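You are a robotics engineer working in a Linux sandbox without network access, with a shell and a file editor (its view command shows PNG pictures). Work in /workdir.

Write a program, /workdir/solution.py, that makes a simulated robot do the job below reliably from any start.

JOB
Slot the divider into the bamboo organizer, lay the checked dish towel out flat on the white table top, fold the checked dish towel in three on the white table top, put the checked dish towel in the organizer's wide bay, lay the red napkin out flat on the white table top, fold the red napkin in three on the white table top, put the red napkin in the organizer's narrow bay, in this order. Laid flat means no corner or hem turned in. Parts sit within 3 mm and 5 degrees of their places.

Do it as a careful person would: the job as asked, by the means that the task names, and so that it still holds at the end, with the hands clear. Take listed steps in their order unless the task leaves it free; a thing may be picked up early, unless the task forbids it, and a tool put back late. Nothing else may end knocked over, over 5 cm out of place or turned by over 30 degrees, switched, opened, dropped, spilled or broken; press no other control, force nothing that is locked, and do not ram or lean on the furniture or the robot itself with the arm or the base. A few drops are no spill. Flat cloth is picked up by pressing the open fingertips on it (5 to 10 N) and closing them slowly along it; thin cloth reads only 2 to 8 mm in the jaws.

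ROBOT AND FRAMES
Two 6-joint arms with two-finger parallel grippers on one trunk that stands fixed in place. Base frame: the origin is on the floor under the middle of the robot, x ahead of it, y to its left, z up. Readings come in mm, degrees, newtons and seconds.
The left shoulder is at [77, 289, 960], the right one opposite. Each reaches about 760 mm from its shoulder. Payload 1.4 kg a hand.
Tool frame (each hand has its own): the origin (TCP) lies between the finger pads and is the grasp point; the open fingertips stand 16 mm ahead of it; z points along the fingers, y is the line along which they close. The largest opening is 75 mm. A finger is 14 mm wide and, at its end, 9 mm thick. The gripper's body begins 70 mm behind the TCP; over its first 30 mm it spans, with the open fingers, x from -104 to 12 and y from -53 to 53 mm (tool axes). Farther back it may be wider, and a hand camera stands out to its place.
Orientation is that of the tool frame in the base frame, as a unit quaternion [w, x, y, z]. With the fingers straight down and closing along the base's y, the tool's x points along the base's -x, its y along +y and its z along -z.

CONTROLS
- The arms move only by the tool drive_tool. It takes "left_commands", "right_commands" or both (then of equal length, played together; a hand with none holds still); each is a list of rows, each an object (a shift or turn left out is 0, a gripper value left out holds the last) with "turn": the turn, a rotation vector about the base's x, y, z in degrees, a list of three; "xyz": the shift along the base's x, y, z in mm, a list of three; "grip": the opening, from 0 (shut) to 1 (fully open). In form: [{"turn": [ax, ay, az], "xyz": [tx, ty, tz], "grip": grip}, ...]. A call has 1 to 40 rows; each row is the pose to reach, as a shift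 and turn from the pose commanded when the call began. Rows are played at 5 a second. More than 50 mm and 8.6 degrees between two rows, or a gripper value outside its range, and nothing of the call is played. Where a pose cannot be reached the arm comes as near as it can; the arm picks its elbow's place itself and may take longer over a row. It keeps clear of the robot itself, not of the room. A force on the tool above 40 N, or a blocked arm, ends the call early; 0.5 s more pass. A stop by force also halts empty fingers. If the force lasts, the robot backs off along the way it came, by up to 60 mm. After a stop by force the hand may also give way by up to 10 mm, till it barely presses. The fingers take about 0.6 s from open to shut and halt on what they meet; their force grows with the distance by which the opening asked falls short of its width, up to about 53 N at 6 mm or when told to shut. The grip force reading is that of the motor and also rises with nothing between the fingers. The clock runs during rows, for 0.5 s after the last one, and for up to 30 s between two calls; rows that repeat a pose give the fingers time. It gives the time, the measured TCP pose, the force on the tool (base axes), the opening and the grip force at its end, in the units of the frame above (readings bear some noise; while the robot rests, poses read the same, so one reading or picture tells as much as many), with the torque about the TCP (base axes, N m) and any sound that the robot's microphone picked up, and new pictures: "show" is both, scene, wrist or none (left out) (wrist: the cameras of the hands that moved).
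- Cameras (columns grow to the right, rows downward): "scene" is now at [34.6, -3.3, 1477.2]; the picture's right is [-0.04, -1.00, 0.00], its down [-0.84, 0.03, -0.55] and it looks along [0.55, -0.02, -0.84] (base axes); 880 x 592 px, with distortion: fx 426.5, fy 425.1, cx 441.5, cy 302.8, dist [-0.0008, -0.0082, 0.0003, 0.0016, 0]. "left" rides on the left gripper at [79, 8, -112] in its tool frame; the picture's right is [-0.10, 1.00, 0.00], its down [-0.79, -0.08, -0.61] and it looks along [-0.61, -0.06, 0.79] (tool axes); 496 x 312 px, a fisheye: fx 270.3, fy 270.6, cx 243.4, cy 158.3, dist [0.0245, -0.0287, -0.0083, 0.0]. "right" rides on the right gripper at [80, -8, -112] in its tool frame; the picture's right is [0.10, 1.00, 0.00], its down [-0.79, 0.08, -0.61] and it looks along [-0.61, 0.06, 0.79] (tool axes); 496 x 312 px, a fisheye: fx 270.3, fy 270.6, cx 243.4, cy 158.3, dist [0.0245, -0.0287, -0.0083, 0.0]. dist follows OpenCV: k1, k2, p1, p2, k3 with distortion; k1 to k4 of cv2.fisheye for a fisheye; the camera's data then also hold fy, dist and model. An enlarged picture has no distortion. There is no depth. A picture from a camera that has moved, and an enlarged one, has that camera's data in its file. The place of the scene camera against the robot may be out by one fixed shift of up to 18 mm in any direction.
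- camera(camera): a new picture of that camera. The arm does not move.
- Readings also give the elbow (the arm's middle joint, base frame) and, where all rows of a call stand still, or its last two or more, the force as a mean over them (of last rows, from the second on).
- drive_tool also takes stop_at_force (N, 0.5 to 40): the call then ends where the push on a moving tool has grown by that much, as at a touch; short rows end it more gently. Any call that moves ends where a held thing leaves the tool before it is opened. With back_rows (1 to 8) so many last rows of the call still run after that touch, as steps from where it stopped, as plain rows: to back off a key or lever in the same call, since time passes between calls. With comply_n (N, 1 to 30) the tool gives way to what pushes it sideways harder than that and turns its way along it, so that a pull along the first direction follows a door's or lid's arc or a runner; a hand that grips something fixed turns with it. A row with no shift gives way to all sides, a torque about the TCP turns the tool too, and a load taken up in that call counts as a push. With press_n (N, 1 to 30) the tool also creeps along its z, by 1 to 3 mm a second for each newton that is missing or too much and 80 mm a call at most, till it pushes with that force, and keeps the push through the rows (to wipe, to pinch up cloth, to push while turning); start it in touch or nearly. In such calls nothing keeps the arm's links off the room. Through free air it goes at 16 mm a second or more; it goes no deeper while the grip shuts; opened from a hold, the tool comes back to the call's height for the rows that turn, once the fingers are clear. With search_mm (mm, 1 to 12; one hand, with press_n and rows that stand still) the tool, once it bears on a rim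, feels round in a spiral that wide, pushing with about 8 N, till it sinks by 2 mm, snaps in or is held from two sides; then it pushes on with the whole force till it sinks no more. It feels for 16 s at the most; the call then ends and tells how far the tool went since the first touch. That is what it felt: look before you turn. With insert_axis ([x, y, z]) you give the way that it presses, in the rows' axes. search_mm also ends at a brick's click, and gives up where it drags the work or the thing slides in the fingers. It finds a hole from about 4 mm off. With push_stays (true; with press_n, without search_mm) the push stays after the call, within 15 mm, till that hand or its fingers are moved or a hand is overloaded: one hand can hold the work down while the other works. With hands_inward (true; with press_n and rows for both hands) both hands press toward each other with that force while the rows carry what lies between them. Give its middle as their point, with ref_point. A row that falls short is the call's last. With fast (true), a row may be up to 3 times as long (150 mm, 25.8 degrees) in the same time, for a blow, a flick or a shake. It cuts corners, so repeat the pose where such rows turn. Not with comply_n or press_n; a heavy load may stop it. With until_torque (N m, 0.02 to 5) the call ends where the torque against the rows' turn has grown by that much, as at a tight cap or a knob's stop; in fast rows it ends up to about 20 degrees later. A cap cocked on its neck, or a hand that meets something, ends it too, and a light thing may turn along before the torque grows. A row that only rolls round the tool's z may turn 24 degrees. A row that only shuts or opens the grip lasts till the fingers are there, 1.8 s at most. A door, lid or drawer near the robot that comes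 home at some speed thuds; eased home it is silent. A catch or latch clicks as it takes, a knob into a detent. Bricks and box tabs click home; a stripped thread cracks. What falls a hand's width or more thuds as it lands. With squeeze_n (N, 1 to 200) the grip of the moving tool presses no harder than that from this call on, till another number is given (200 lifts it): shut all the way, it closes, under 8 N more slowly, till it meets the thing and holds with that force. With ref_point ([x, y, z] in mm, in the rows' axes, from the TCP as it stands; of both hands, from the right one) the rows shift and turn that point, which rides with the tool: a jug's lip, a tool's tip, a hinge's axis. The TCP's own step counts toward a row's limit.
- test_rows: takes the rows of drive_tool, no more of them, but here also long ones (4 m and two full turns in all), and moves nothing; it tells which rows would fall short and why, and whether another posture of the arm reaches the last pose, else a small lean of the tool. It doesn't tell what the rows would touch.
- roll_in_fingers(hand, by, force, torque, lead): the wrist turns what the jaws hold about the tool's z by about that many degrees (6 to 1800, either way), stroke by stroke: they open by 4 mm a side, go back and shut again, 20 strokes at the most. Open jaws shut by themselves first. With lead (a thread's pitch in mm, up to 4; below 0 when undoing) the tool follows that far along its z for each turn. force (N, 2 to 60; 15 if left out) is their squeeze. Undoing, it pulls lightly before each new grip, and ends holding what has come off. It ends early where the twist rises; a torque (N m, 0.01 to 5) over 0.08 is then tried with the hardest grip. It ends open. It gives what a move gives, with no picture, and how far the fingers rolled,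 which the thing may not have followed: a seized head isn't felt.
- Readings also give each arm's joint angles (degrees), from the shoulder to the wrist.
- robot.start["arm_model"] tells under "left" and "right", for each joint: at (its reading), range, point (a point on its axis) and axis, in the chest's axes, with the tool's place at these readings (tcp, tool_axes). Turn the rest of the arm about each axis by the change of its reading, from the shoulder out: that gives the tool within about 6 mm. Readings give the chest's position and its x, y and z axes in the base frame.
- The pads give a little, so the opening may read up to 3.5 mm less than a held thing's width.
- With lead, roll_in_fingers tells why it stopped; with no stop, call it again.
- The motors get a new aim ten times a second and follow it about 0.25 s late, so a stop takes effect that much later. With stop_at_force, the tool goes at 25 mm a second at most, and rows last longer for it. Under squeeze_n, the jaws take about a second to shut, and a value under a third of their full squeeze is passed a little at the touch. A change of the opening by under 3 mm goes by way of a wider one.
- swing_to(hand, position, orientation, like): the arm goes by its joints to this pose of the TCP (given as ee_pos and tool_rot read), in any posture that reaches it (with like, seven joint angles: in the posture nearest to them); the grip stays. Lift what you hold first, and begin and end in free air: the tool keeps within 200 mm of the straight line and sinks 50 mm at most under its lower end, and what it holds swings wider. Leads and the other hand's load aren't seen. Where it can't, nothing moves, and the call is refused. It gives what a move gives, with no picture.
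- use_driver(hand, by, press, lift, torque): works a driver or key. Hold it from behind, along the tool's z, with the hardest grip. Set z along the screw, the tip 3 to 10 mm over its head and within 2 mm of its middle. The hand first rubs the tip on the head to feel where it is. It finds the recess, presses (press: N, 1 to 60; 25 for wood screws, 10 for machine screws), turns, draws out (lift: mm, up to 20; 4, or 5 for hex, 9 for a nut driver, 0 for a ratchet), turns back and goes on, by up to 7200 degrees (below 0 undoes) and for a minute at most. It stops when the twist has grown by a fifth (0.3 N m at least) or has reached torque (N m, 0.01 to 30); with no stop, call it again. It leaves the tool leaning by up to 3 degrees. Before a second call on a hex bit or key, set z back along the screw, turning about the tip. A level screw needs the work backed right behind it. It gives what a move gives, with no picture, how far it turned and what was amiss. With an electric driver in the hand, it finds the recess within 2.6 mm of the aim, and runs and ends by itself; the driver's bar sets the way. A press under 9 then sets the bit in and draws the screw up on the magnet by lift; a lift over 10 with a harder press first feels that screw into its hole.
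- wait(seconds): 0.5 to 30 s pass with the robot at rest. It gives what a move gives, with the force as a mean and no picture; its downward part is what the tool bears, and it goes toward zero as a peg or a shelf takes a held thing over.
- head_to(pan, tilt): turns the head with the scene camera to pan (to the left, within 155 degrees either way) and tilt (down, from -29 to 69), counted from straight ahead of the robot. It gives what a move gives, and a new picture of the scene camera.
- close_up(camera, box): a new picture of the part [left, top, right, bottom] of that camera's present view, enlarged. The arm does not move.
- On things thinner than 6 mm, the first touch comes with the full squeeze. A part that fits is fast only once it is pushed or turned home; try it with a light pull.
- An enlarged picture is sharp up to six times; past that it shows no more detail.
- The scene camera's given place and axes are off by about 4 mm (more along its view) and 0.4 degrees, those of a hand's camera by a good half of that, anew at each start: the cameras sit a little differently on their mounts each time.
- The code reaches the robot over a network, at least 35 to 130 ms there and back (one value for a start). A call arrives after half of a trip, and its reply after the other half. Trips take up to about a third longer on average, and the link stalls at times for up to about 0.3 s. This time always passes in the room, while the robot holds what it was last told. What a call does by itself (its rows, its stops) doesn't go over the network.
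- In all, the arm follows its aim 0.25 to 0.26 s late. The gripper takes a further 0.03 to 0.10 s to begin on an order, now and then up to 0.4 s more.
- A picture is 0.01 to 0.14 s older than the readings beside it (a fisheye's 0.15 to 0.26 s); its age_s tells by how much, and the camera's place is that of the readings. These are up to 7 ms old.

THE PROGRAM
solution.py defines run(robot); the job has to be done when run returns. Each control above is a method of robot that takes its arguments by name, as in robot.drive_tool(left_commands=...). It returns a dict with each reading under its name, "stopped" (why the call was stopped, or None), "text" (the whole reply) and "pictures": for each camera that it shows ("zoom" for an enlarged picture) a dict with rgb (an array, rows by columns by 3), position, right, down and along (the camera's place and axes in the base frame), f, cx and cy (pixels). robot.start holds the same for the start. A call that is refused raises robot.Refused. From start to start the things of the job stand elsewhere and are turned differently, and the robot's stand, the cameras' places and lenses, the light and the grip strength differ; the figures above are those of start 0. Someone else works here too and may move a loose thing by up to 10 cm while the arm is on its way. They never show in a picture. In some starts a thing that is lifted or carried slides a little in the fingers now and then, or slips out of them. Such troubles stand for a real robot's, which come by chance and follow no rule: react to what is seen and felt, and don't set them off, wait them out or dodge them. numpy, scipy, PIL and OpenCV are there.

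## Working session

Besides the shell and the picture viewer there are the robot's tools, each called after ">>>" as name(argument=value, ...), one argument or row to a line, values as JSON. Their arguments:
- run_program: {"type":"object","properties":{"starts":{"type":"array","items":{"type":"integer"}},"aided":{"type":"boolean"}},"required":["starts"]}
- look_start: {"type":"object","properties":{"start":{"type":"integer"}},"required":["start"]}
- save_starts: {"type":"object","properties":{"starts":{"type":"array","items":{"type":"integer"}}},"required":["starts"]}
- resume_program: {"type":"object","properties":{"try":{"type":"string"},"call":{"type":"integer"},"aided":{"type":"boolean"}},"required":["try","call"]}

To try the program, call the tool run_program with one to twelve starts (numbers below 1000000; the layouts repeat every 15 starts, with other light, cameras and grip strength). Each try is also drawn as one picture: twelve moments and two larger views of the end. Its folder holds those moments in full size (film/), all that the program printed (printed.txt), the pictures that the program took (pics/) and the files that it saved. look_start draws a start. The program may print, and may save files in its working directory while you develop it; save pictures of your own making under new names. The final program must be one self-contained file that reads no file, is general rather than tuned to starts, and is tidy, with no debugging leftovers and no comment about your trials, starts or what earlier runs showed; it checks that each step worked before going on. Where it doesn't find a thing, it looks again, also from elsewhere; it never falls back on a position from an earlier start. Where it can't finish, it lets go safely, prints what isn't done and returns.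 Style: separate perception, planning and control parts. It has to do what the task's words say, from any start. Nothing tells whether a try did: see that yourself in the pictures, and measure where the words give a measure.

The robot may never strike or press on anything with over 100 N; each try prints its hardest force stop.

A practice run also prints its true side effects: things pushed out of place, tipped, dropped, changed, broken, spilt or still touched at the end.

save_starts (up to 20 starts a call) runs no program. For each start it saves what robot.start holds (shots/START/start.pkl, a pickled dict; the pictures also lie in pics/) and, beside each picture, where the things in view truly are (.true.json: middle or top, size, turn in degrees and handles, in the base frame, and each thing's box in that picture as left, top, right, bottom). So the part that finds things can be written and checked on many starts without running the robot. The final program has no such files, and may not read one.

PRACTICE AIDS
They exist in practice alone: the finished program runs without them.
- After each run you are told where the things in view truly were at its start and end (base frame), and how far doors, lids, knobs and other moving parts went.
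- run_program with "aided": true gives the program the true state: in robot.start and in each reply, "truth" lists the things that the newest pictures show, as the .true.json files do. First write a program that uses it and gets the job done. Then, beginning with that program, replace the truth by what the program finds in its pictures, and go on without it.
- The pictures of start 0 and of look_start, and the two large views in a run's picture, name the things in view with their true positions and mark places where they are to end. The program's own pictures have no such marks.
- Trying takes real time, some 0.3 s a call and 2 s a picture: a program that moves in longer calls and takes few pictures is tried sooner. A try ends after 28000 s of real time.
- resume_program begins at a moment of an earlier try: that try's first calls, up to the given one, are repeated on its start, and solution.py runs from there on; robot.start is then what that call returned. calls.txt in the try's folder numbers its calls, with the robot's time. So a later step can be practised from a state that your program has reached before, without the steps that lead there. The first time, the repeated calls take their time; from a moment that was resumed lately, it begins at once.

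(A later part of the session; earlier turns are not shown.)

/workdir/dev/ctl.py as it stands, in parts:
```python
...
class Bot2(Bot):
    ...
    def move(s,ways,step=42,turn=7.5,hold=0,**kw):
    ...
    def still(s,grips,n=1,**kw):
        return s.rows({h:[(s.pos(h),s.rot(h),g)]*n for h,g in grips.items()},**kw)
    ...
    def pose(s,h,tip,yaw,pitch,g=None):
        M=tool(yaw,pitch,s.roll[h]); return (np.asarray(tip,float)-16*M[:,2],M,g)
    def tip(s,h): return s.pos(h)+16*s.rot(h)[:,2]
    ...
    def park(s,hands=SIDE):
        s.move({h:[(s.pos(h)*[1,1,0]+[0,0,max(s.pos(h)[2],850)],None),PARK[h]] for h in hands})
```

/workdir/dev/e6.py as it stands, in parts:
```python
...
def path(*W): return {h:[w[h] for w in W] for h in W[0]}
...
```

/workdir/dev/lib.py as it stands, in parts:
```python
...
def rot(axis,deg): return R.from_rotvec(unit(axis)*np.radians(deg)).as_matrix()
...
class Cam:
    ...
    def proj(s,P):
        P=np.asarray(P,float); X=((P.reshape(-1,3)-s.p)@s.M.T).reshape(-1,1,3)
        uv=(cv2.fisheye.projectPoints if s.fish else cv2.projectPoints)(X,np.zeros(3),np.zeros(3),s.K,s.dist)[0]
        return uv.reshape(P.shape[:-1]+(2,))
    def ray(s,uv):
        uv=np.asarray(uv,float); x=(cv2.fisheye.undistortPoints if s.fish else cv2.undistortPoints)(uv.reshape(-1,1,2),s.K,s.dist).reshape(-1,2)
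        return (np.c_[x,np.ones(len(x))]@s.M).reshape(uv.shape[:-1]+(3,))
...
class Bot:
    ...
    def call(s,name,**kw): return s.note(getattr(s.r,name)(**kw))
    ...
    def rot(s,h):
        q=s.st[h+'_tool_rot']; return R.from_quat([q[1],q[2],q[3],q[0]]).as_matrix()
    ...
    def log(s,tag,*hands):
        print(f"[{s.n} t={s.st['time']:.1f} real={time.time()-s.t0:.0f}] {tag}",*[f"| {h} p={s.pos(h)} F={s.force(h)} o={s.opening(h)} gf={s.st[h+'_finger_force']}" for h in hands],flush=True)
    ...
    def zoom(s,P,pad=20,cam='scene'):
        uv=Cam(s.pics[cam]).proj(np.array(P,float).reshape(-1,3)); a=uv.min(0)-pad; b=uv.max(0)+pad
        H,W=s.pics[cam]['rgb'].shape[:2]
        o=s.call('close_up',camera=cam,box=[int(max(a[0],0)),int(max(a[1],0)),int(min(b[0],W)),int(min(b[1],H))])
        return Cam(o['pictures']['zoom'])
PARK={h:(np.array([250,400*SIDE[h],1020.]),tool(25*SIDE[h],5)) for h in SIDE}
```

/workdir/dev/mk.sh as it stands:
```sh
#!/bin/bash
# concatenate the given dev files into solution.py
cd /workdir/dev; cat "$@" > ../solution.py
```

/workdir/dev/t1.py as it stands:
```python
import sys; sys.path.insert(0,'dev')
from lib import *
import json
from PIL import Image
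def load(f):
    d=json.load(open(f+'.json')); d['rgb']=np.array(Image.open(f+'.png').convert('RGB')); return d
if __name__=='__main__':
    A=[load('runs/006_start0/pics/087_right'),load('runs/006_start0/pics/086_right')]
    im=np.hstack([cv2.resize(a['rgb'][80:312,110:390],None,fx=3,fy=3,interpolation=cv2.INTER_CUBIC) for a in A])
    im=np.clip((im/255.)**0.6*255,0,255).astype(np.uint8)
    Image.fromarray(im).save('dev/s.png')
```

View /workdir/dev/s.png

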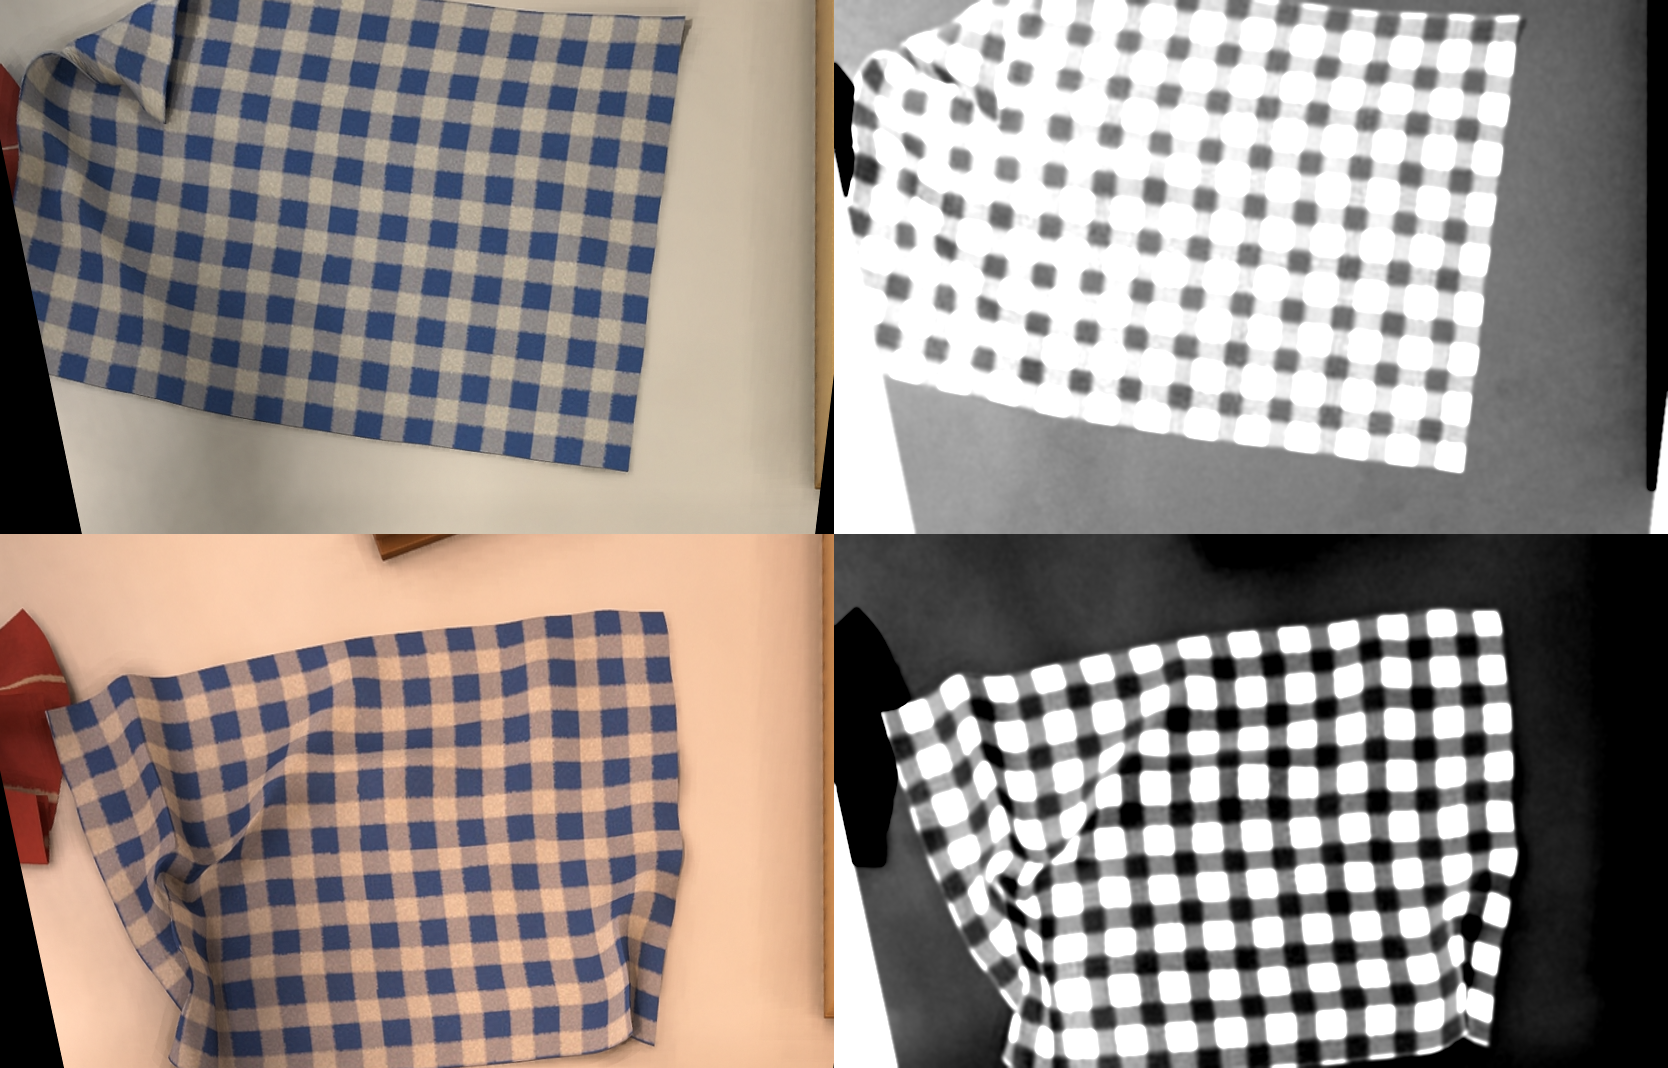

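```bash
cd /workdir; mkdir -p src; cat > src/a_base.py <<'E'
"""Slot the divider into the organizer, then flatten, fold in three and stow the towel and the napkin.

Parts: geometry, the arm model, perception, planning, control, and the job that ties them together.
Lengths are in mm, angles in degrees, forces in newtons, all in the base frame.
"""
from dataclasses import dataclass
from itertools import combinations

import cv2
import numpy as np
from scipy import ndimage, optimize
from scipy.spatial.transform import Rotation

SIDE = {"left": 1.0, "right": -1.0}
OTHER = {"left": "right", "right": "left"}
UP = np.array([0.0, 0.0, 1.0])


class Setback(Exception):
    """A step did not work; the caller may look again and retry."""


# ---------------------------------------------------------------------------------------------
# Geometry
# ---------------------------------------------------------------------------------------------

def norm(v):
    return np.linalg.norm(v, axis=-1)


def unit(v):
    v = np.asarray(v, float)
    return v / np.maximum(norm(v), 1e-9)[..., None]


def heading(angle):
    """The level unit vector (x, y) with this bearing."""
    return np.array([np.cos(np.radians(angle)), np.sin(np.radians(angle))])


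def bearing(v):
    return np.degrees(np.arctan2(v[1], v[0]))


def wrap(angle, period=360.0):
    return (angle + period / 2) % period - period / 2


def leftward(v):
    return np.array([-v[1], v[0]])


def at_height(xy, z):
    return np.array([xy[0], xy[1], z], float)


def turn(axis, angle):
    return Rotation.from_rotvec(unit(axis) * angle, degrees=True).as_matrix()


def turn_between(start, end):
    """The rotation vector that takes one orientation to another."""
    return Rotation.from_matrix(end @ start.T).as_rotvec(degrees=True)


# ---------------------------------------------------------------------------------------------
# Arm model
# ---------------------------------------------------------------------------------------------

FINGER_REACH = 16.0
FULL_OPENING = 75.0
FOOT = {hand: np.array([60.0, 300.0 * side, 960.0]) for hand, side in SIDE.items()}
SHOULDER_OFFSET, UPPER_ARM, FOREARM, FOREARM_KINK, WRIST_LINK = 20.0, 264.0, 252.3, 13.8, 74.1
WRIST_TO_TCP = np.array([44.0, 0.0, 166.3])
JOINT_LOW = np.array([-148.0, -88.0, 28.0, -88.0, 2.0, -118.0])
JOINT_HIGH = np.array([173.0, 118.0, 175.0, 88.0, 178.0, 118.0])
# Balls (x, y, z, radius in the tool frame) that cover the fingers, the gripper and its camera.
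HAND_BALLS = np.array([
    [0, 0, 0, 18], [-8, 0, -32, 32], [-20, 25, -78, 36], [-20, -25, -78, 36], [-72, 22, -85, 36],
    [-72, -22, -85, 36], [-44, 0, -128, 38], [35, 0, -105, 18], [82, 0, -114, 22]], float)


@dataclass
class Pose:
    """A hand's fingertip point and tool orientation."""
    tip: np.ndarray
    rot: np.ndarray

    @property
    def tcp(self):
        return self.tip - FINGER_REACH * self.rot[:, 2]

    def shifted(self, shift):
        return Pose(self.tip + shift, self.rot)

    def turned(self, axis, angle):
        return Pose(self.tip, turn(axis, angle) @ self.rot)

    def toward(self, other, share):
        part = Rotation.from_rotvec(turn_between(self.rot, other.rot) * share, degrees=True)
        return Pose(self.tip + (other.tip - self.tip) * share, part.as_matrix() @ self.rot)


def pointing(yaw=0.0, pitch=0.0, roll=0.0):
    """Fingers down, facing `yaw`; `pitch` swings them that way and `roll` to its left."""
    facing = Rotation.from_euler("ZXY", [yaw, roll, -pitch], degrees=True)
    return facing.as_matrix() @ np.diag([-1.0, 1.0, -1.0])


def azimuth(hand, point):
    return bearing(np.asarray(point)[:2] - FOOT[hand][:2])


def posture(hand, pose):
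    """Joint angles and link points for a pose, or None where the arm is too short."""
    wrist = pose.tcp - pose.rot @ WRIST_TO_TCP
    swing = azimuth(hand, wrist)
    out, across = at_height(heading(swing), 0), at_height(heading(swing + 90), 0)
    fingers = pose.rot[:, 2]
    dip = np.arctan2(fingers @ out, fingers[2]) % (2 * np.pi)
    along = np.sin(dip) * out + np.cos(dip) * UP
    front = np.sin(dip) * UP - np.cos(dip) * out
    shoulder, knuckle = FOOT[hand] + SHOULDER_OFFSET * out, wrist - WRIST_LINK * along
    span = knuckle - shoulder
    cosine = (span @ span - UPPER_ARM ** 2 - FOREARM ** 2) / (2 * UPPER_ARM * FOREARM)
    if abs(cosine) > 1:
        return None
    bend = np.arccos(cosine)
    lift = np.arctan2(span @ out, span[2]) - np.arctan2(FOREARM * np.sin(bend), UPPER_ARM + FOREARM * cosine)
    elbow = shoulder + UPPER_ARM * (np.sin(lift) * out + np.cos(lift) * UP)
    angles = np.degrees([0, lift, bend, dip - lift - bend, np.arccos(np.clip(fingers @ across, -1, 1)),
                         np.arctan2(pose.rot[:, 1] @ front, -pose.rot[:, 0] @ front)])
    angles += [-SIDE[hand] * swing, 0, FOREARM_KINK, -FOREARM_KINK, 0, 0]
    over = np.cos(lift + bend) * -out + np.sin(lift + bend) * UP
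    return angles, (shoulder, elbow, elbow + 55 * over, knuckle, wrist, front)


def joint_room(hand, pose):
    """Degrees left to the nearest joint limit; negative where the pose is out of reach."""
    found = posture(hand, pose)
    return -99.0 if found is None else min((found[0] - JOINT_LOW).min(), (JOINT_HIGH - found[0]).min())


def within_reach(hand, pose, room=3.0):
    """The pose with the fingers leant away from the arm's foot just as far as reaching needs."""
    axis = at_height(heading(azimuth(hand, pose.tip) - 90), 0)
    for lean in np.arange(0.0, 80.0, 1.5):
        leant = pose.turned(axis, lean)
        if joint_room(hand, leant) >= room:
            return leant
    return pose


def hand_balls(pose):
    return np.c_[pose.tcp + HAND_BALLS[:, :3] @ pose.rot.T, HAND_BALLS[:, 3]]


def arm_balls(hand, pose):
    """Balls (x, y, z, radius) that cover the whole arm."""
    found = posture(hand, pose)
    if found is None:
        return hand_balls(pose)
    shoulder, elbow, crest, knuckle, wrist, front = found[1]
    links = [(shoulder, elbow, 46, 6), (crest, knuckle, 46, 6), (wrist, wrist + 72 * front, 36, 3)]
    balls = [np.c_[np.linspace(a, b, count), np.full(count, radius)] for a, b, radius, count in links]
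    return np.vstack(balls + [hand_balls(pose)])


def gap_between(first, second):
    """The least distance between two sets of balls."""
    return (norm(first[:, None, :3] - second[None, :, :3]) - first[:, None, 3] - second[None, :, 3]).min()


def arm_gap(poses):
    return gap_between(*(arm_balls(hand, poses[hand]) for hand in SIDE))
E
cat > dev/t4.py <<'E'
import sys,pickle; sys.path[:0]=['dev','src']
from t1 import load,Cam,Image
from a_base import *
ims=[]
def over(c,poses):
    im=cv2.resize(c.rgb,None,fx=1,fy=1).copy()
    for h,p in poses.items():
        for b in arm_balls(h,p):
            uv=c.proj(b[:3]); r=b[3]*c.f/((b[:3]-c.p)@c.M[2]); cv2.circle(im,tuple(int(x) for x in uv),int(r),(0,255,0),1)
    print(arm_gap(poses)); return im
for k in (0,14,3):
    d=pickle.load(open(f'shots/{k}/start.pkl','rb')); P={}
    for h in SIDE:
        q=d[h+'_tool_rot']; M=Rotation.from_quat([*q[1:],q[0]]).as_matrix(); P[h]=Pose(np.array(d[h+'_ee_pos'])+16*M[:,2],M); print(posture(h,P[h])[0],d[h+'_joint angles'])
    ims.append(over(Cam(d['pictures']['scene']),P))
# the blocked pinch
print('blocked',arm_gap({'right':Pose(np.array([414,-35,742.]),pointing(25)),'left':Pose(np.array([387,111,742.]),pointing(-25))}))
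print('worked',arm_gap({'right':Pose(np.array([531,-5,742.]),pointing(32,20)),'left':Pose(np.array([509,149,742.]),pointing(-19))}))
print('worked',arm_gap({'right':Pose(np.array([462,210,742.]),pointing(52,40)),'left':Pose(np.array([560,213,742.]),pointing(-10,6))}))
print('blocked',arm_gap({'left':Pose(np.array([541,-121,742.]),pointing(-41,38)),'right':Pose(np.array([621,-103,742.]),pointing(19,28))}))
print('blocked',arm_gap({'right':Pose(np.array([411,304,830.]),pointing(60,54)),'left':Pose(np.array([565,256,830.]),pointing(-5,6))}))
c=Cam(load('runs/010_start14/pics/037_scene'))
ims.append(over(c,{h:within_reach(h,Pose(np.array([400,62+185*SIDE[h],1030.]),pointing(-20*SIDE[h],25))) for h in SIDE}))
Image.fromarray(np.vstack([np.hstack(ims[:2]),np.hstack(ims[2:])])).save('dev/s.png')
E
python3 dev/t4.py
```

```text
[ 31.6  16.9  80.9  81.9  90.5 -31.2] [31.6, 17.0, 0.0, 80.8, 82.0, 89.6, 31.3]
[41.2 11.2 88.1 80.6 89.7 40.9] [41.2, 11.1, 0.0, 88.0, 80.6, 89.7, 40.9]
62.57663512591327
[ 41.3  11.2  88.1  80.4  89.9 -40.9] [41.2, 11.3, 0.0, 88.0, 80.4, 90.1, 40.9]
[-32.3   4.5  91.4  83.9  90.4 -31.8] [-32.3, 4.5, 0.0, 91.4, 83.8, 90.4, -31.8]
342.66003974342317
[ 19.2  17.7  88.   74.   89.7 -18.9] [19.2, 17.8, 0.0, 87.9, 74.1, 90.3, 18.9]
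[27.7 10.2 86.1 83.3 89.7 27.4] [27.6, 10.3, 0.0, 86.0, 83.4, 89.7, 27.4]
217.2815621262381
blocked -33.31091460210181
worked 7.1164045600318815
worked -27.01072383177849
blocked -38.71920685157528
blocked 2.188495186655956
241.214929525245
```

View /workdir/dev/s.png

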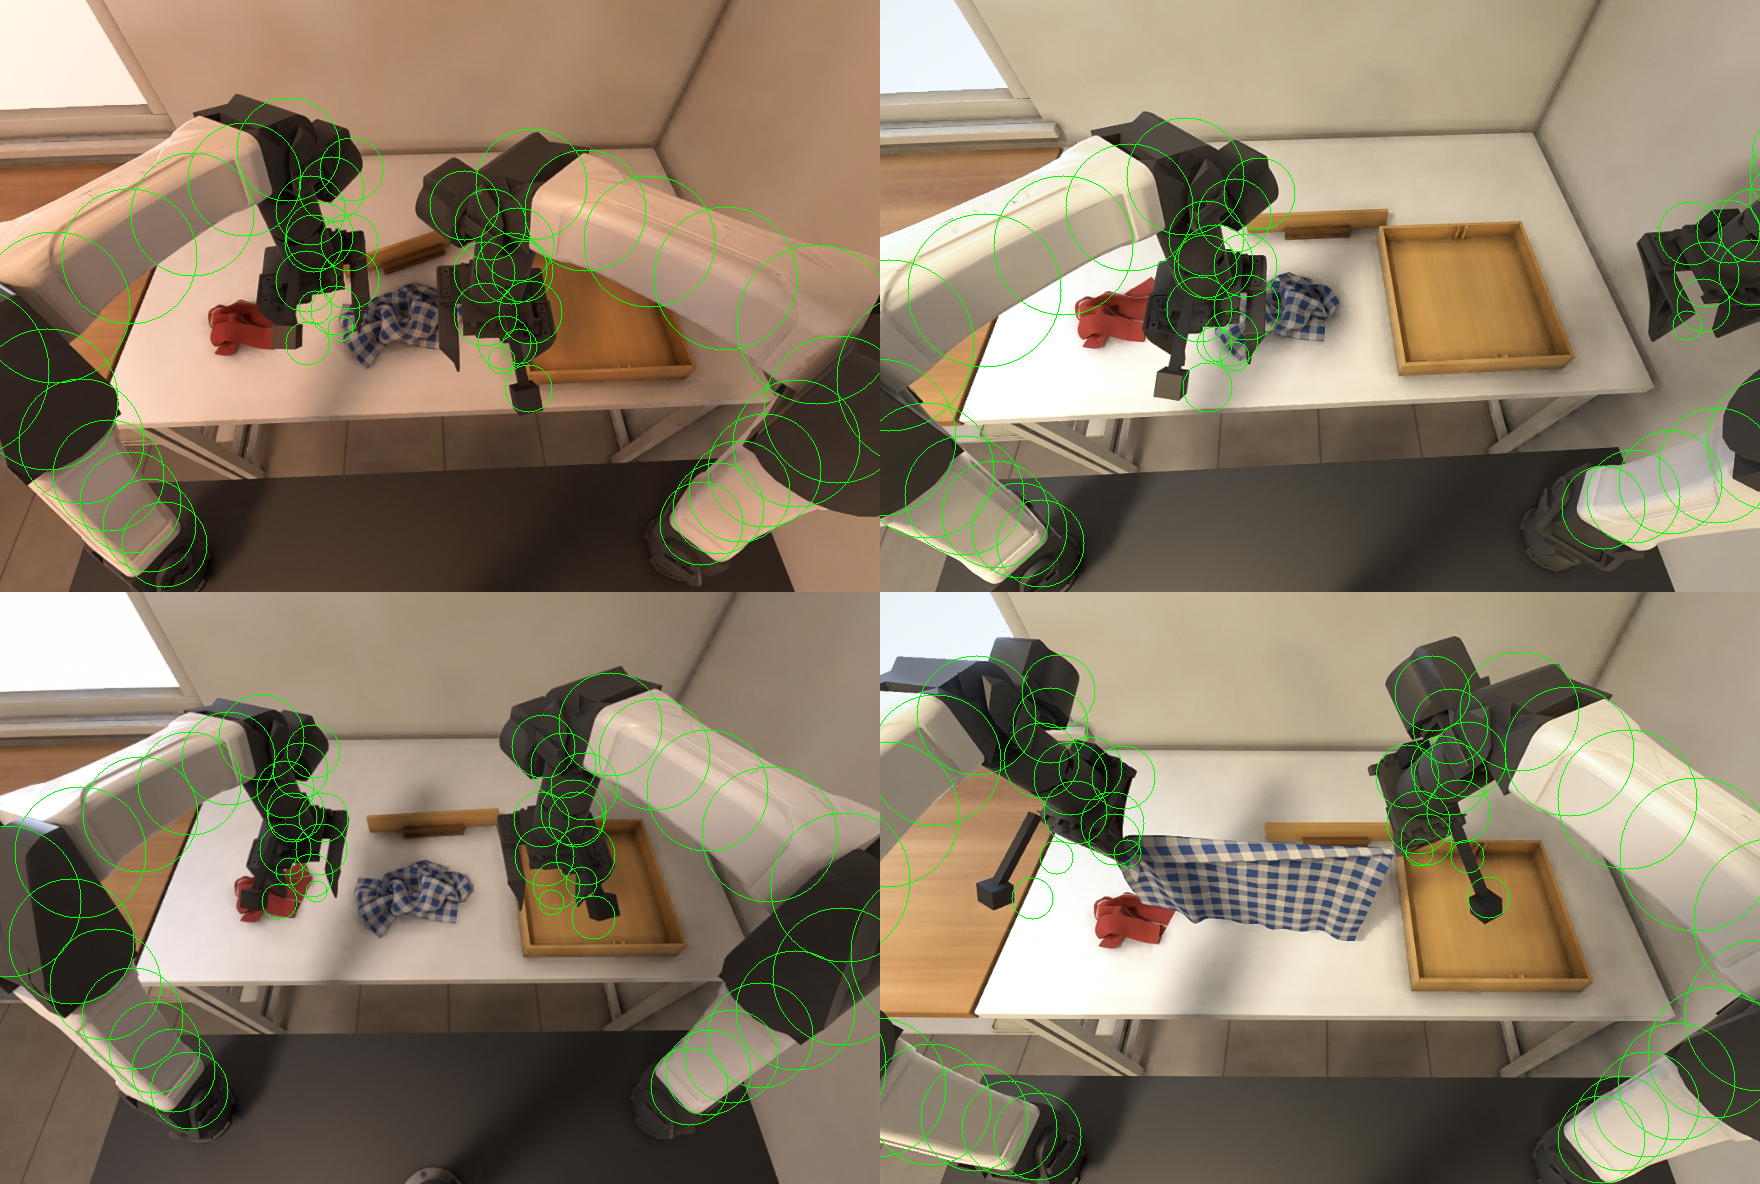

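```bash
cd /workdir; cat > dev/t5.py <<'E'
import sys,pickle,json; sys.path[:0]=['dev','src']
from t1 import load,Image
from a_base import *
ims=[]
for k in range(15):
    d=pickle.load(open(f'shots/{k}/start.pkl','rb'))
    for h in ('left','right'):
        rgb=d['pictures'][h]['rgb']; ims.append(cv2.resize(rgb,(310,195),interpolation=cv2.INTER_AREA))
Image.fromarray(np.vstack([np.hstack(ims[i:i+6]) for i in range(0,30,6)])).save('dev/s.png')
print(json.load(open([f for f in __import__('glob').glob('shots/3/pics/*right.true.json')][0])))
print({k:v for k,v in d['pictures']['left'].items() if k!='rgb'})
E
python3 dev/t5.py
```

```text
{'time_s': 0.0, 'things': [{'name': 'bamboo divider', 'centre': [653.0, 1.0, 772.0], 'size': [298.0, 8.0, 52.0], 'yaw': -86.0, 'tilt': 0, 'foot_top_z': [746.0, 798.0], 'box': [225, 219, 307, 248]}, {'name': 'checked dish towel', 'centre': [470.0, 49.0, 759.0], 'corners': [[371.0, 108.0, 741.0], [403.0, -46.0, 741.0], [545.0, -16.0, 748.0], [517.0, 165.0, 743.0]], 'top_z': 799.0, 'box': [279, 116, 406, 194]}, {'name': 'white table top', 'top': [635.0, -22.0, 740.0], 'size': [1180.0, 680.0], 'yaw': 90.0}, {'name': "organizer's wide bay", 'top': [485.0, -261.0, 744.0], 'size': [298.0, 161.0], 'yaw': 0.0}, {'name': 'red napkin', 'centre': [466.0, 353.0, 762.0], 'corners': [[414.0, 399.0, 741.0], [418.0, 287.0, 741.0], [564.0, 294.0, 746.0], [516.0, 414.0, 753.0]], 'top_z': 804.0, 'box': [420, 157, 485, 209]}, {'name': "organizer's narrow bay", 'top': [485.0, -407.0, 744.0], 'size': [298.0, 115.0], 'yaw': 0.0}, {'name': 'bamboo organizer', 'centre': [485.0, -322.0, 762.0], 'size': [314.0, 298.0, 45.0], 'yaw': 0.0, 'tilt': 0, 'foot_top_z': [740.0, 785.0], 'box': [41, 29, 237, 227]}, {'name': 'slotted rest', 'centre': [653.0, 1.0, 751.0], 'size':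 [140.0, 44.0, 22.0], 'yaw': -86.0, 'tilt': 0, 'foot_top_z': [740.0, 762.0], 'box': [264, 214, 305, 232]}]}
{'position': array([ 179.7,   95.6, 1109.2]), 'right': array([ 0.1,  1. , -0. ]), 'down': array([ 0.8, -0.1,  0.6]), 'along': array([ 0.6, -0.1, -0.8]), 'f': 270.3, 'cx': 243.4, 'cy': 158.3, 'fy': 270.6, 'dist': array([ 0., -0., -0.,  0.]), 'model': 'fisheye', 'age_s': 0.228}
```

View /workdir/dev/s.png

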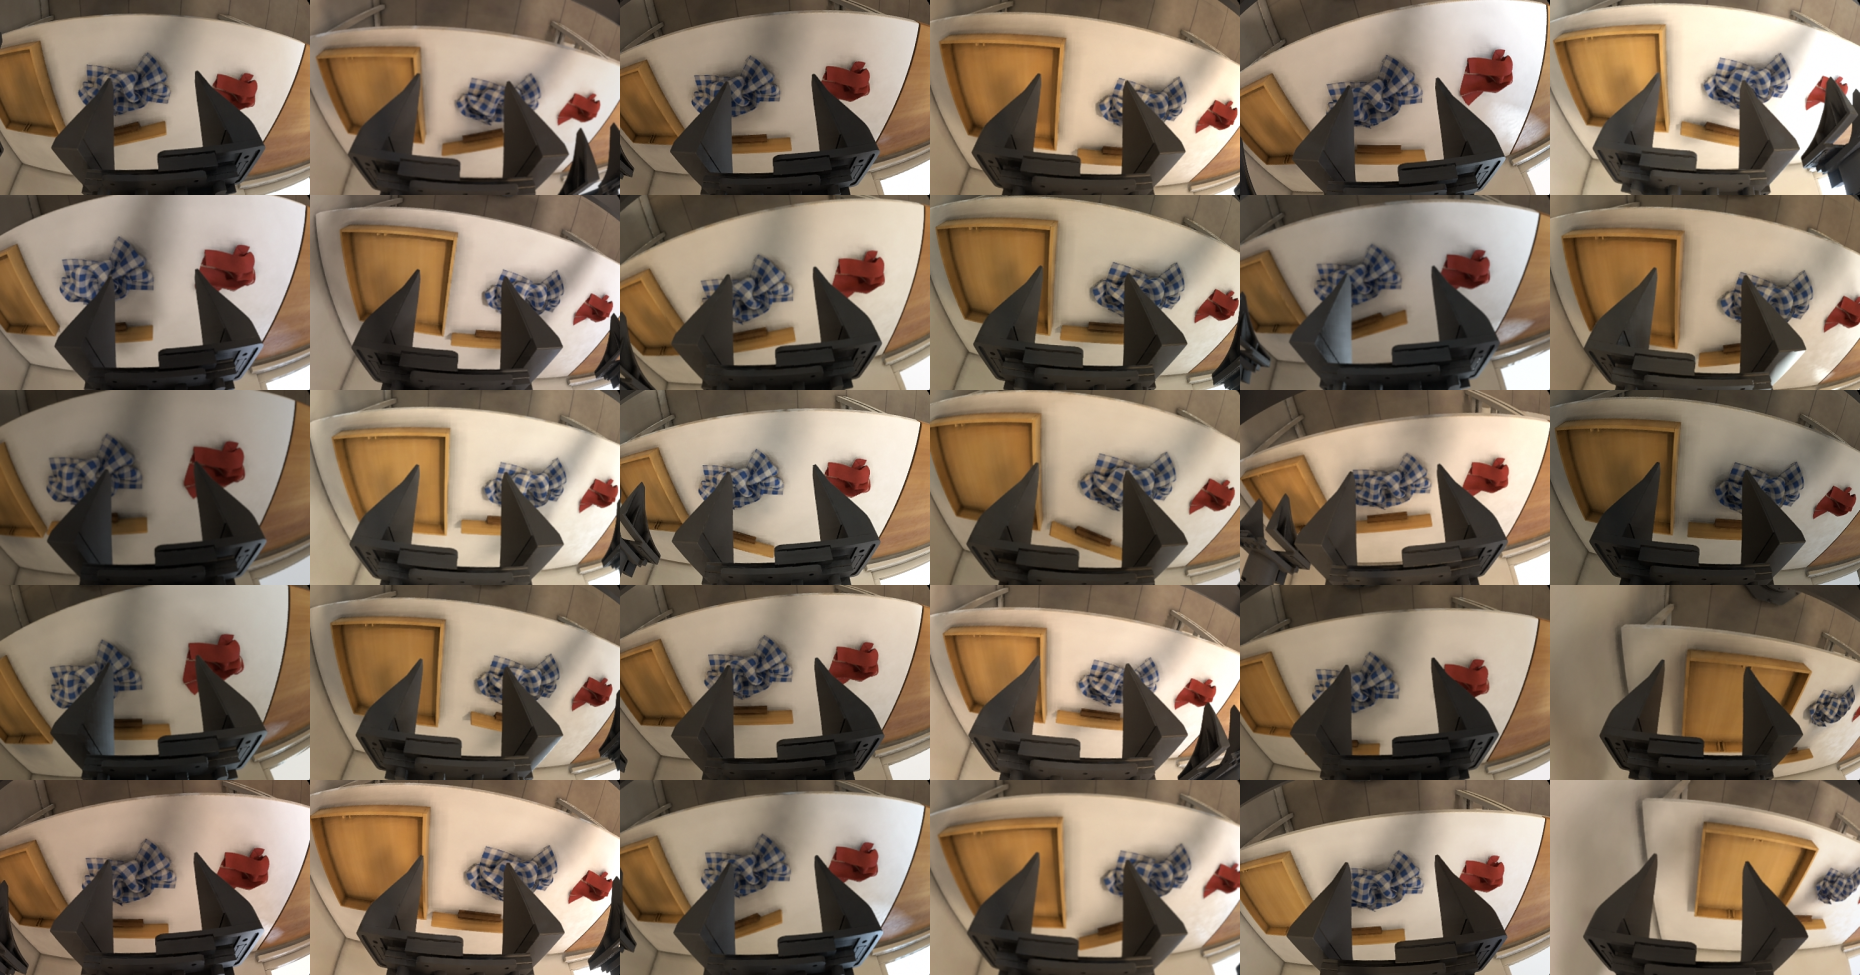

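```bash
cd /workdir; cat > dev/e7.py <<'E'
import io,contextlib
def run(robot):
    with open('log.txt','w') as f, contextlib.redirect_stdout(f):
        b=Bot2(robot); rec=[]
        def keep(tag,h,pic):
            rec.append(dict(tag=tag,hand=h,pic=pic,st={k:v for k,v in b.st.items() if k not in('pictures','text','arm_model')})); pickle.dump(rec,open('rec.pkl','wb'))
        b.move({h:[PARK[h]+(0.0,)] for h in SIDE}); b.call('head_to',pan=0,tilt=56); keep('scene',None,b.pics['scene'])
        keep('org',None,b.zoom([[320,-480,740],[650,-160,790],[320,-160,740],[650,-480,790]],10).d)
        keep('table',None,b.zoom([[290,-150,740],[290,450,740],[760,-150,740],[760,450,740]],5).d)
        Q={'right':[(330,-320,1000,0,0),(450,-320,1000,0,15),(550,-320,1000,0,25),(450,-320,900,0,0),(400,-200,900,-30,0),(450,-100,950,-60,10),(480,-100,860,-80,0),(350,-50,900,-50,0),(520,-150,1000,-60,0),(400,-450,950,40,10),(480,-320,880,70,0),(480,-320,880,-70,0),(300,-320,900,0,25),(330,-320,1000,0,0)],
           'left':[(330,0,1000,-50,10),(400,-100,1000,-50,30),(400,-50,880,-60,10),(480,0,880,-80,0),(350,-50,860,-45,10),(480,-100,860,-70,30),(450,80,950,-75,15),(300,100,950,-60,20),(380,-180,900,-50,40),(540,50,860,-90,10),(300,-50,900,-30,0),(330,0,1000,-50,10)]}
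        for h in Q:
            for x,y,z,yaw,p in Q[h]:
                b.move({h:[b.pose(h,[x,y,z],yaw,p)]},hold=1,show='wrist'); keep('view',h,b.pics[h])
            b.park([h])
        T={'right':[(330,-110,0,0),(330,-110,50,30),(520,-120,20,0),(520,-120,-30,0),(330,200,60,35),(570,100,38,42)],'left':[(330,240,0,0),(570,225,-10,10),(570,225,-50,0),(330,-110,-55,30),(570,90,-20,20),(330,20,-10,0)]}
        for h in T:
            for x,y,yaw,p in T[h]:
                b.move({h:[b.pose(h,[x,y,850],yaw,p),b.pose(h,[x,y,770],yaw,p)]},hold=1,show='wrist'); keep('hover',h,b.pics[h])
                b.move({h:[b.pose(h,[x,y,750],yaw,p)]},step=9); b.still({h:None},5,press_n=3,show='wrist'); keep('touch',h,b.pics[h])
                keep('tipzoom',h,b.zoom([[x,y,740]],50).d)
                b.move({h:[b.pose(h,[x,y,770],yaw,p),b.pose(h,[x,y,850],yaw,p)]},step=[8,40])
            b.park([h])
E
dev/mk.sh lib.py ctl.py e7.py
```

```text
(no output)
```

>>> run_program(
  starts=[14,0,6],
  aided=true,
)

```text
start 14: the program ran to its end; ended at 178 s after 94 calls; force stops 0; side effects: none; picture: runs/011_start14/film.png
truly, at the start (base frame, mm): bamboo divider middle [673.0, -45.0, 772.0], turned -90.0 degrees; checked dish towel middle [470.0, 49.0, 759.0]; white table top top [635.0, -22.0, 740.0], turned 90.0 degrees; organizer's wide bay top [485.0, -261.0, 744.0], turned 0.0 degrees; red napkin middle [466.0, 353.0, 762.0]; organizer's narrow bay top [485.0, -407.0, 744.0], turned 0.0 degrees; bamboo organizer middle [485.0, -322.0, 762.0], turned 0.0 degrees
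truly, at the end (base frame, mm): bamboo divider middle [673.0, -45.0, 772.0], turned -90.0 degrees; checked dish towel middle [469.0, 49.0, 758.0]; white table top top [635.0, -22.0, 740.0], turned 90.0 degrees; organizer's wide bay top [485.0, -261.0, 744.0], turned 0.0 degrees; red napkin middle [466.0, 353.0, 762.0]; organizer's narrow bay top [485.0, -407.0, 744.0], turned 0.0 degrees; bamboo organizer middle [485.0, -322.0, 762.0], turned 0.0 degrees

start 0: the program ran to its end; ended at 182 s after 94 calls; force stops 0; side effects: none; picture: runs/011_start0/film.png
truly, at the start (base frame, mm): bamboo divider middle [633.0, 25.0, 772.0], turned -69.0 degrees; checked dish towel middle [470.0, 50.0, 759.0]; white table top top [635.0, -22.0, 740.0], turned 90.0 degrees; organizer's wide bay top [485.0, -260.0, 744.0], turned 0.0 degrees; red napkin middle [466.0, 354.0, 762.0]; organizer's narrow bay top [485.0, -406.0, 744.0], turned 0.0 degrees; bamboo organizer middle [485.0, -322.0, 762.0], turned 0.0 degrees; slotted rest middle [633.0, 25.0, 751.0], turned -69.0 degrees
truly, at the end (base frame, mm): bamboo divider middle [634.0, 22.0, 772.0], turned -70.0 degrees; checked dish towel middle [470.0, 50.0, 758.0]; white table top top [635.0, -22.0, 740.0], turned 90.0 degrees; organizer's wide bay top [485.0, -260.0, 744.0], turned 0.0 degrees; red napkin middle [466.0, 354.0, 762.0]; organizer's narrow bay top [485.0, -406.0, 744.0], turned 0.0 degrees; bamboo organizer middle [485.0, -322.0, 762.0], turned 0.0 degrees

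start 6: the program ran to its end; ended at 176 s after 94 calls; force stops 0; side effects: none; picture: runs/011_start6/film.png
truly, at the start (base frame, mm): bamboo divider middle [610.0, 19.0, 772.0], turned -91.0 degrees; checked dish towel middle [470.0, 50.0, 759.0]; white table top top [635.0, -22.0, 740.0], turned 90.0 degrees; organizer's wide bay top [485.0, -260.0, 744.0], turned 0.0 degrees; red napkin middle [466.0, 354.0, 762.0]; organizer's narrow bay top [485.0, -406.0, 744.0], turned 0.0 degrees; bamboo organizer middle [485.0, -322.0, 762.0], turned 0.0 degrees; slotted rest middle [610.0, 19.0, 751.0], turned -91.0 degrees
truly, at the end (base frame, mm): bamboo divider middle [611.0, 18.0, 772.0], turned -92.0 degrees; checked dish towel middle [469.0, 50.0, 758.0]; white table top top [635.0, -22.0, 740.0], turned 90.0 degrees; organizer's wide bay top [485.0, -260.0, 744.0], turned 0.0 degrees; red napkin middle [466.0, 354.0, 762.0]; organizer's narrow bay top [485.0, -406.0, 744.0], turned 0.0 degrees; bamboo organizer middle [485.0, -322.0, 762.0], turned 0.0 degrees
```

```bash
cd /workdir; cat > dev/cal.py <<'E'
import sys,pickle,json; sys.path[:0]=['dev','src']
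from PIL import Image
from a_base import *
from lib import Cam
np.set_printoptions(precision=1,suppress=True,linewidth=200)
def tints(rgb,blur=0.8):
    L=np.log(cv2.GaussianBlur(rgb.astype(np.float32),(0,0),blur)+4); w=L[...,0]-L[...,2]; r=L[...,0]-L[...,1]; v=L.mean(2)
    m=(v>np.percentile(v,50))&(w<0.6)&(w>-0.3)
    return w-np.median(w[m]),r-np.median(r[m]),v-np.median(v[m])
def corners(c,yaw,size):
    s=np.array([[i,j,k] for i in(-1,1) for j in(-1,1) for k in(-1,1)])*np.array(size)/2
    return c+s@turn(UP,yaw).T
EDG=np.array([(a,b) for a,b in combinations(range(8),2) if bin(a^b).count('1')==1])
def outside(rays,origin,C):
    V=C-origin; N=unit(np.cross(V[EDG[:,0]],V[EDG[:,1]])); S=N@unit(V).T
    N=np.vstack([N[S.max(1)<1e-7],-N[S.min(1)>-1e-7]])
    return (rays@N.T).max(1)
def outline(cam,C,up=3):
    w,r,v=tints(cam.rgb)
    wood=(w>0.45)&(r<0.62*w)&(v>-1.7)
    lab,n=ndimage.label(wood); P=np.zeros(wood.shape,np.uint8)
    H,W=wood.shape; g=np.stack(np.meshgrid(np.arange(0,W,4.),np.arange(0,H,4.)),-1); ins=outside(unit(cam.ray(g.reshape(-1,2))),cam.p,C).reshape(g.shape[:2])<0
    cnt=np.bincount(lab[::4,::4][ins],minlength=n+1); cnt[0]=0
    m=np.isin(lab,np.nonzero(cnt>0.15*cnt.max())[0])
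    pts=np.vstack([c[:,0] for c in cv2.findContours(m.astype(np.uint8),cv2.RETR_EXTERNAL,cv2.CHAIN_APPROX_NONE)[0]]).astype(float)[::2]
    sm=cv2.GaussianBlur(m.astype(np.float32),(0,0),2.5); gy,gx=np.gradient(sm); I=pts.astype(int); nrm=-unit(np.c_[gx[I[:,1],I[:,0]],gy[I[:,1],I[:,0]]])
    ts=np.linspace(-4,4,17); Q=pts[:,None]+nrm[:,None]*ts[:,None]
    B=cv2.GaussianBlur(cam.rgb[...,2].astype(np.float32),(0,0),0.6)
    sam=lambda A: ndimage.map_coordinates(A,[Q[...,1],Q[...,0]],order=1,cval=np.nan)
    b=sam(B); ww=sam(w); vv=sam(v)
    ok=np.isfinite(b).all(1)&(np.abs(ww[:,-1])<0.25)&(vv[:,-1]>-0.9)&(b[:,-1]>1.5*b[:,0])
    gr=np.clip(np.diff(b,axis=1),0,None)**3; t=(gr*(ts[1:]+ts[:-1])/2).sum(1)/(gr.sum(1)+1e-9)
    return (pts+nrm*t[:,None])[ok]
def readpose(st,h):
    q=st[h+'_tool_rot']; M=Rotation.from_quat([*q[1:],q[0]]).as_matrix(); return Pose(np.array(st[h+'_ee_pos'])+16*M[:,2],M)
ORG=(314,298,45)
def fit_scene(cam):
    C0=corners(np.array([485,-322,762.5]),0,ORG); uv=outline(cam,C0); rays=unit(cam.ray(uv))
    f=lambda x: outside(rays,cam.p,corners(np.array([x[0],x[1],762.5+x[3]]),x[2],ORG))*800
    o=optimize.least_squares(f,[485,-322,0,0],loss='cauchy',f_scale=3); o=optimize.least_squares(f,o.x,loss='cauchy',f_scale=0.7); return o.x,np.median(np.abs(o.fun))
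def fit_hand(cam,tip,C):
    uv=outline(cam,C); rays=unit(cam.ray(uv))
    def f(x):
        M=Rotation.from_rotvec(x[3:],degrees=True).as_matrix()
        return np.r_[outside(rays@M.T,tip+x[:3]+M@(cam.p-tip),C)*270,x[:3]/30,x[3:]/8]
    x=np.zeros(6)
    for s in (8,2,0.5): o=optimize.least_squares(f,x,loss='cauchy',f_scale=s,x_scale=[5,5,5,1,1,1]); x=o.x
    return x,np.median(np.abs(o.fun)),uv,o.fun[:-6],np.sqrt(np.diag(np.linalg.inv(o.jac.T@o.jac)))
if __name__=='__main__':
    ims=[]; out={}
    for k in (14,0,6):
        rec=pickle.load(open(f'runs/011_start{k}/rec.pkl','rb')); print(k,'scene',fit_scene(Cam(rec[1]['pic'])))
        C=corners(np.array([485,-322,762.5]),0,ORG); out[k]=[]
        for r in rec:
            if r['tag']!='view': continue
            cam=Cam(r['pic']); p=readpose(r['st'],r['hand']); x,e,uv,res,sd=fit_hand(cam,p.tip,C); out[k].append((r['hand'],p,x,sd,r['st']))
            if k==14:
                print(r['hand'][0],p.tip.round(),x,round(e,2),len(uv),sd)
                im=cam.rgb.copy()
                for u,d in zip(uv,res): cv2.circle(im,(int(u[0]),int(u[1])),1,(0,255,0) if abs(d)<1 else (255,0,0),-1)
                ims.append(cv2.resize(im,(372,234),interpolation=cv2.INTER_AREA))
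    pickle.dump(out,open('dev/cal.pkl','wb'))
    Image.fromarray(np.vstack([np.hstack(ims[i:i+5]) for i in range(0,25,5)])).save('dev/s.png')
E
python3 dev/cal.py
```

```text
14 scene (array([ 480.9, -305.8,   -0.3,    6.4]), np.float64(0.0772732468002342))
r [ 329. -319. 1001.] [ 6.1  0.7  0.3 -0.1 -4.5  0.2] 0.29 368 [1.3 3.1 0.7 0.6 0.3 0.1]
r [ 448. -321.  998.] [142.5  87.8 -56.  -23.   15.6 -14. ] 4.69 311 [10.5  8.  14.   3.1  1.4  1.6]
r [ 549. -320. 1002.] [ 105.7   -6.5 -109.5  -16.4    3.2   -9.9] 3.65 261 [146.7  39.4 200.6  44.9  21.9  23.2]
r [ 453. -319.  902.] [ 3.4  1.9 -2.3 -0.1 -4.8  0.1] 0.31 377 [1.2 1.3 0.2 0.4 0.2 0.1]
r [ 400. -204.  897.] [  6.   18.9 -37.5  -6.9  -4.7   0.4] 1.41 411 [0.7 0.4 1.1 0.2 0.2 0.2]
r [452. -96. 950.] [ -8.5   3.  -47.6  -4.4  -5.    0.9] 1.14 420 [2.1 0.5 1.8 0.2 0.5 0.3]
r [ 478. -103.  863.] [ 4.1  5.4  0.4  0.9 -4.1  0. ] 0.12 246 [2.5 0.5 1.1 0.3 0.5 0.3]
r [351. -48. 894.] [ 4.6  9.6 -7.3  1.2 -4.2 -0.1] 0.1 114 [ 5.5  7.8 32.2  3.4  0.6  0.4]
r [ 523. -150. 1008.] [13.3 23.9 14.4 -1.3 -6.  -0.9] 0.18 187 [2.4 3.4 1.4 0.5 0.3 0.3]
r [ 401. -448.  945.] [ 5.7 -9.6  0.4 -0.6 -3.6  1.3] 0.13 174 [1.1 1.8 1.3 0.3 0.3 0.2]
r [ 478. -320.  880.] [ 0.5  6.7 -0.9  0.7 -4.5  0.6] 0.25 292 [1.1 1.  0.3 0.2 0.3 0.2]
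r [ 482. -320.  879.] [ 3.9 -2.5 -3.  -1.  -4.4  0.5] 0.14 279 [1.2 1.  0.3 0.2 0.3 0.2]
r [ 304. -319.  902.] [ 4.4  0.4  7.1 -0.5 -4.8 -0.1] 0.21 343 [0.4 1.  0.4 0.2 0.1 0.1]
r [ 327. -320. 1001.] [ 5.5 -1.2 -0.2  0.1 -4.6  0.2] 0.26 369 [1.2 2.7 0.8 0.5 0.3 0.1]
l [ 331.    2. 1003.] [  38.  -167.7 -248.   -18.7  -28.1   -9.7] 7.64 268 [0.6 1.7 0.9 0.3 0.2 0.2]
l [ 400. -101. 1000.] [ -29.1 -117.7 -202.7  -28.3  -35.9   -3.4] 6.3 372 [0.4 0.6 0.2 0.1 0.2 0.2]
l [400. -51. 880.] [  -3.  -172.5 -153.9  -18.4  -28.3   -2.5] 8.17 349 [0.3 0.8 0.7 0.9 0.2 0.2]
l [480.  -3. 878.] [  6.2  12.6 -13.1   1.1   3.   -0.9] 0.14 138 [2.8 0.9 2.5 0.6 0.4 0.4]
l [353. -48. 858.] [ 10.1  -0.7 -30.8   0.4   1.9  -0.5] 0.11 99 [ 5.9 24.  40.   4.3  0.8  0.7]
l [ 481. -102.  865.] [  3.5   9.3 -11.3   2.5   2.1  -0. ] 0.14 287 [1.5 0.3 0.5 0.1 0.2 0.2]
l [449.  81. 947.] [ 0.5  8.8 -5.6  1.9  2.5  0.1] 0.2 125 [4.9 1.5 3.7 0.6 0.5 0.5]
l [298. 101. 950.] [ 5.  10.7 -7.2  2.1  2.   0. ] 0.16 96 [4.1 2.7 4.5 0.4 0.4 0.5]
l [ 382. -181.  902.] [ 53.1  19.4 -93.6  -9.6  -8.9 -44.2] 4.51 304 [1.4 1.  0.3 0.1 0.1 0.4]
l [542.  49. 857.] [  7.9   8.9 -21.3  -0.3   3.4  -1.2] 0.12 83 [6.7 2.4 5.7 1.3 0.6 1. ]
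l [299. -48. 900.] [ 7.5 11.2 -8.9  2.4  1.3 -0.1] 0.09 101 [10.1  4.9 29.7  3.2  0.7  1. ]
l [ 331.   -1. 1002.] [  34.7 -157.5 -242.5  -17.3  -25.1   -8.9] 7.45 266 [0.6 1.8 1.1 0.3 0.2 0.2]
0 scene (array([ 483.3, -310.5,    0.1,    8.3]), np.float64(0.05681087060653514))
6 scene (array([ 495.7, -325.3,    0.2,   -2.7]), np.float64(0.10837356401217947))
```

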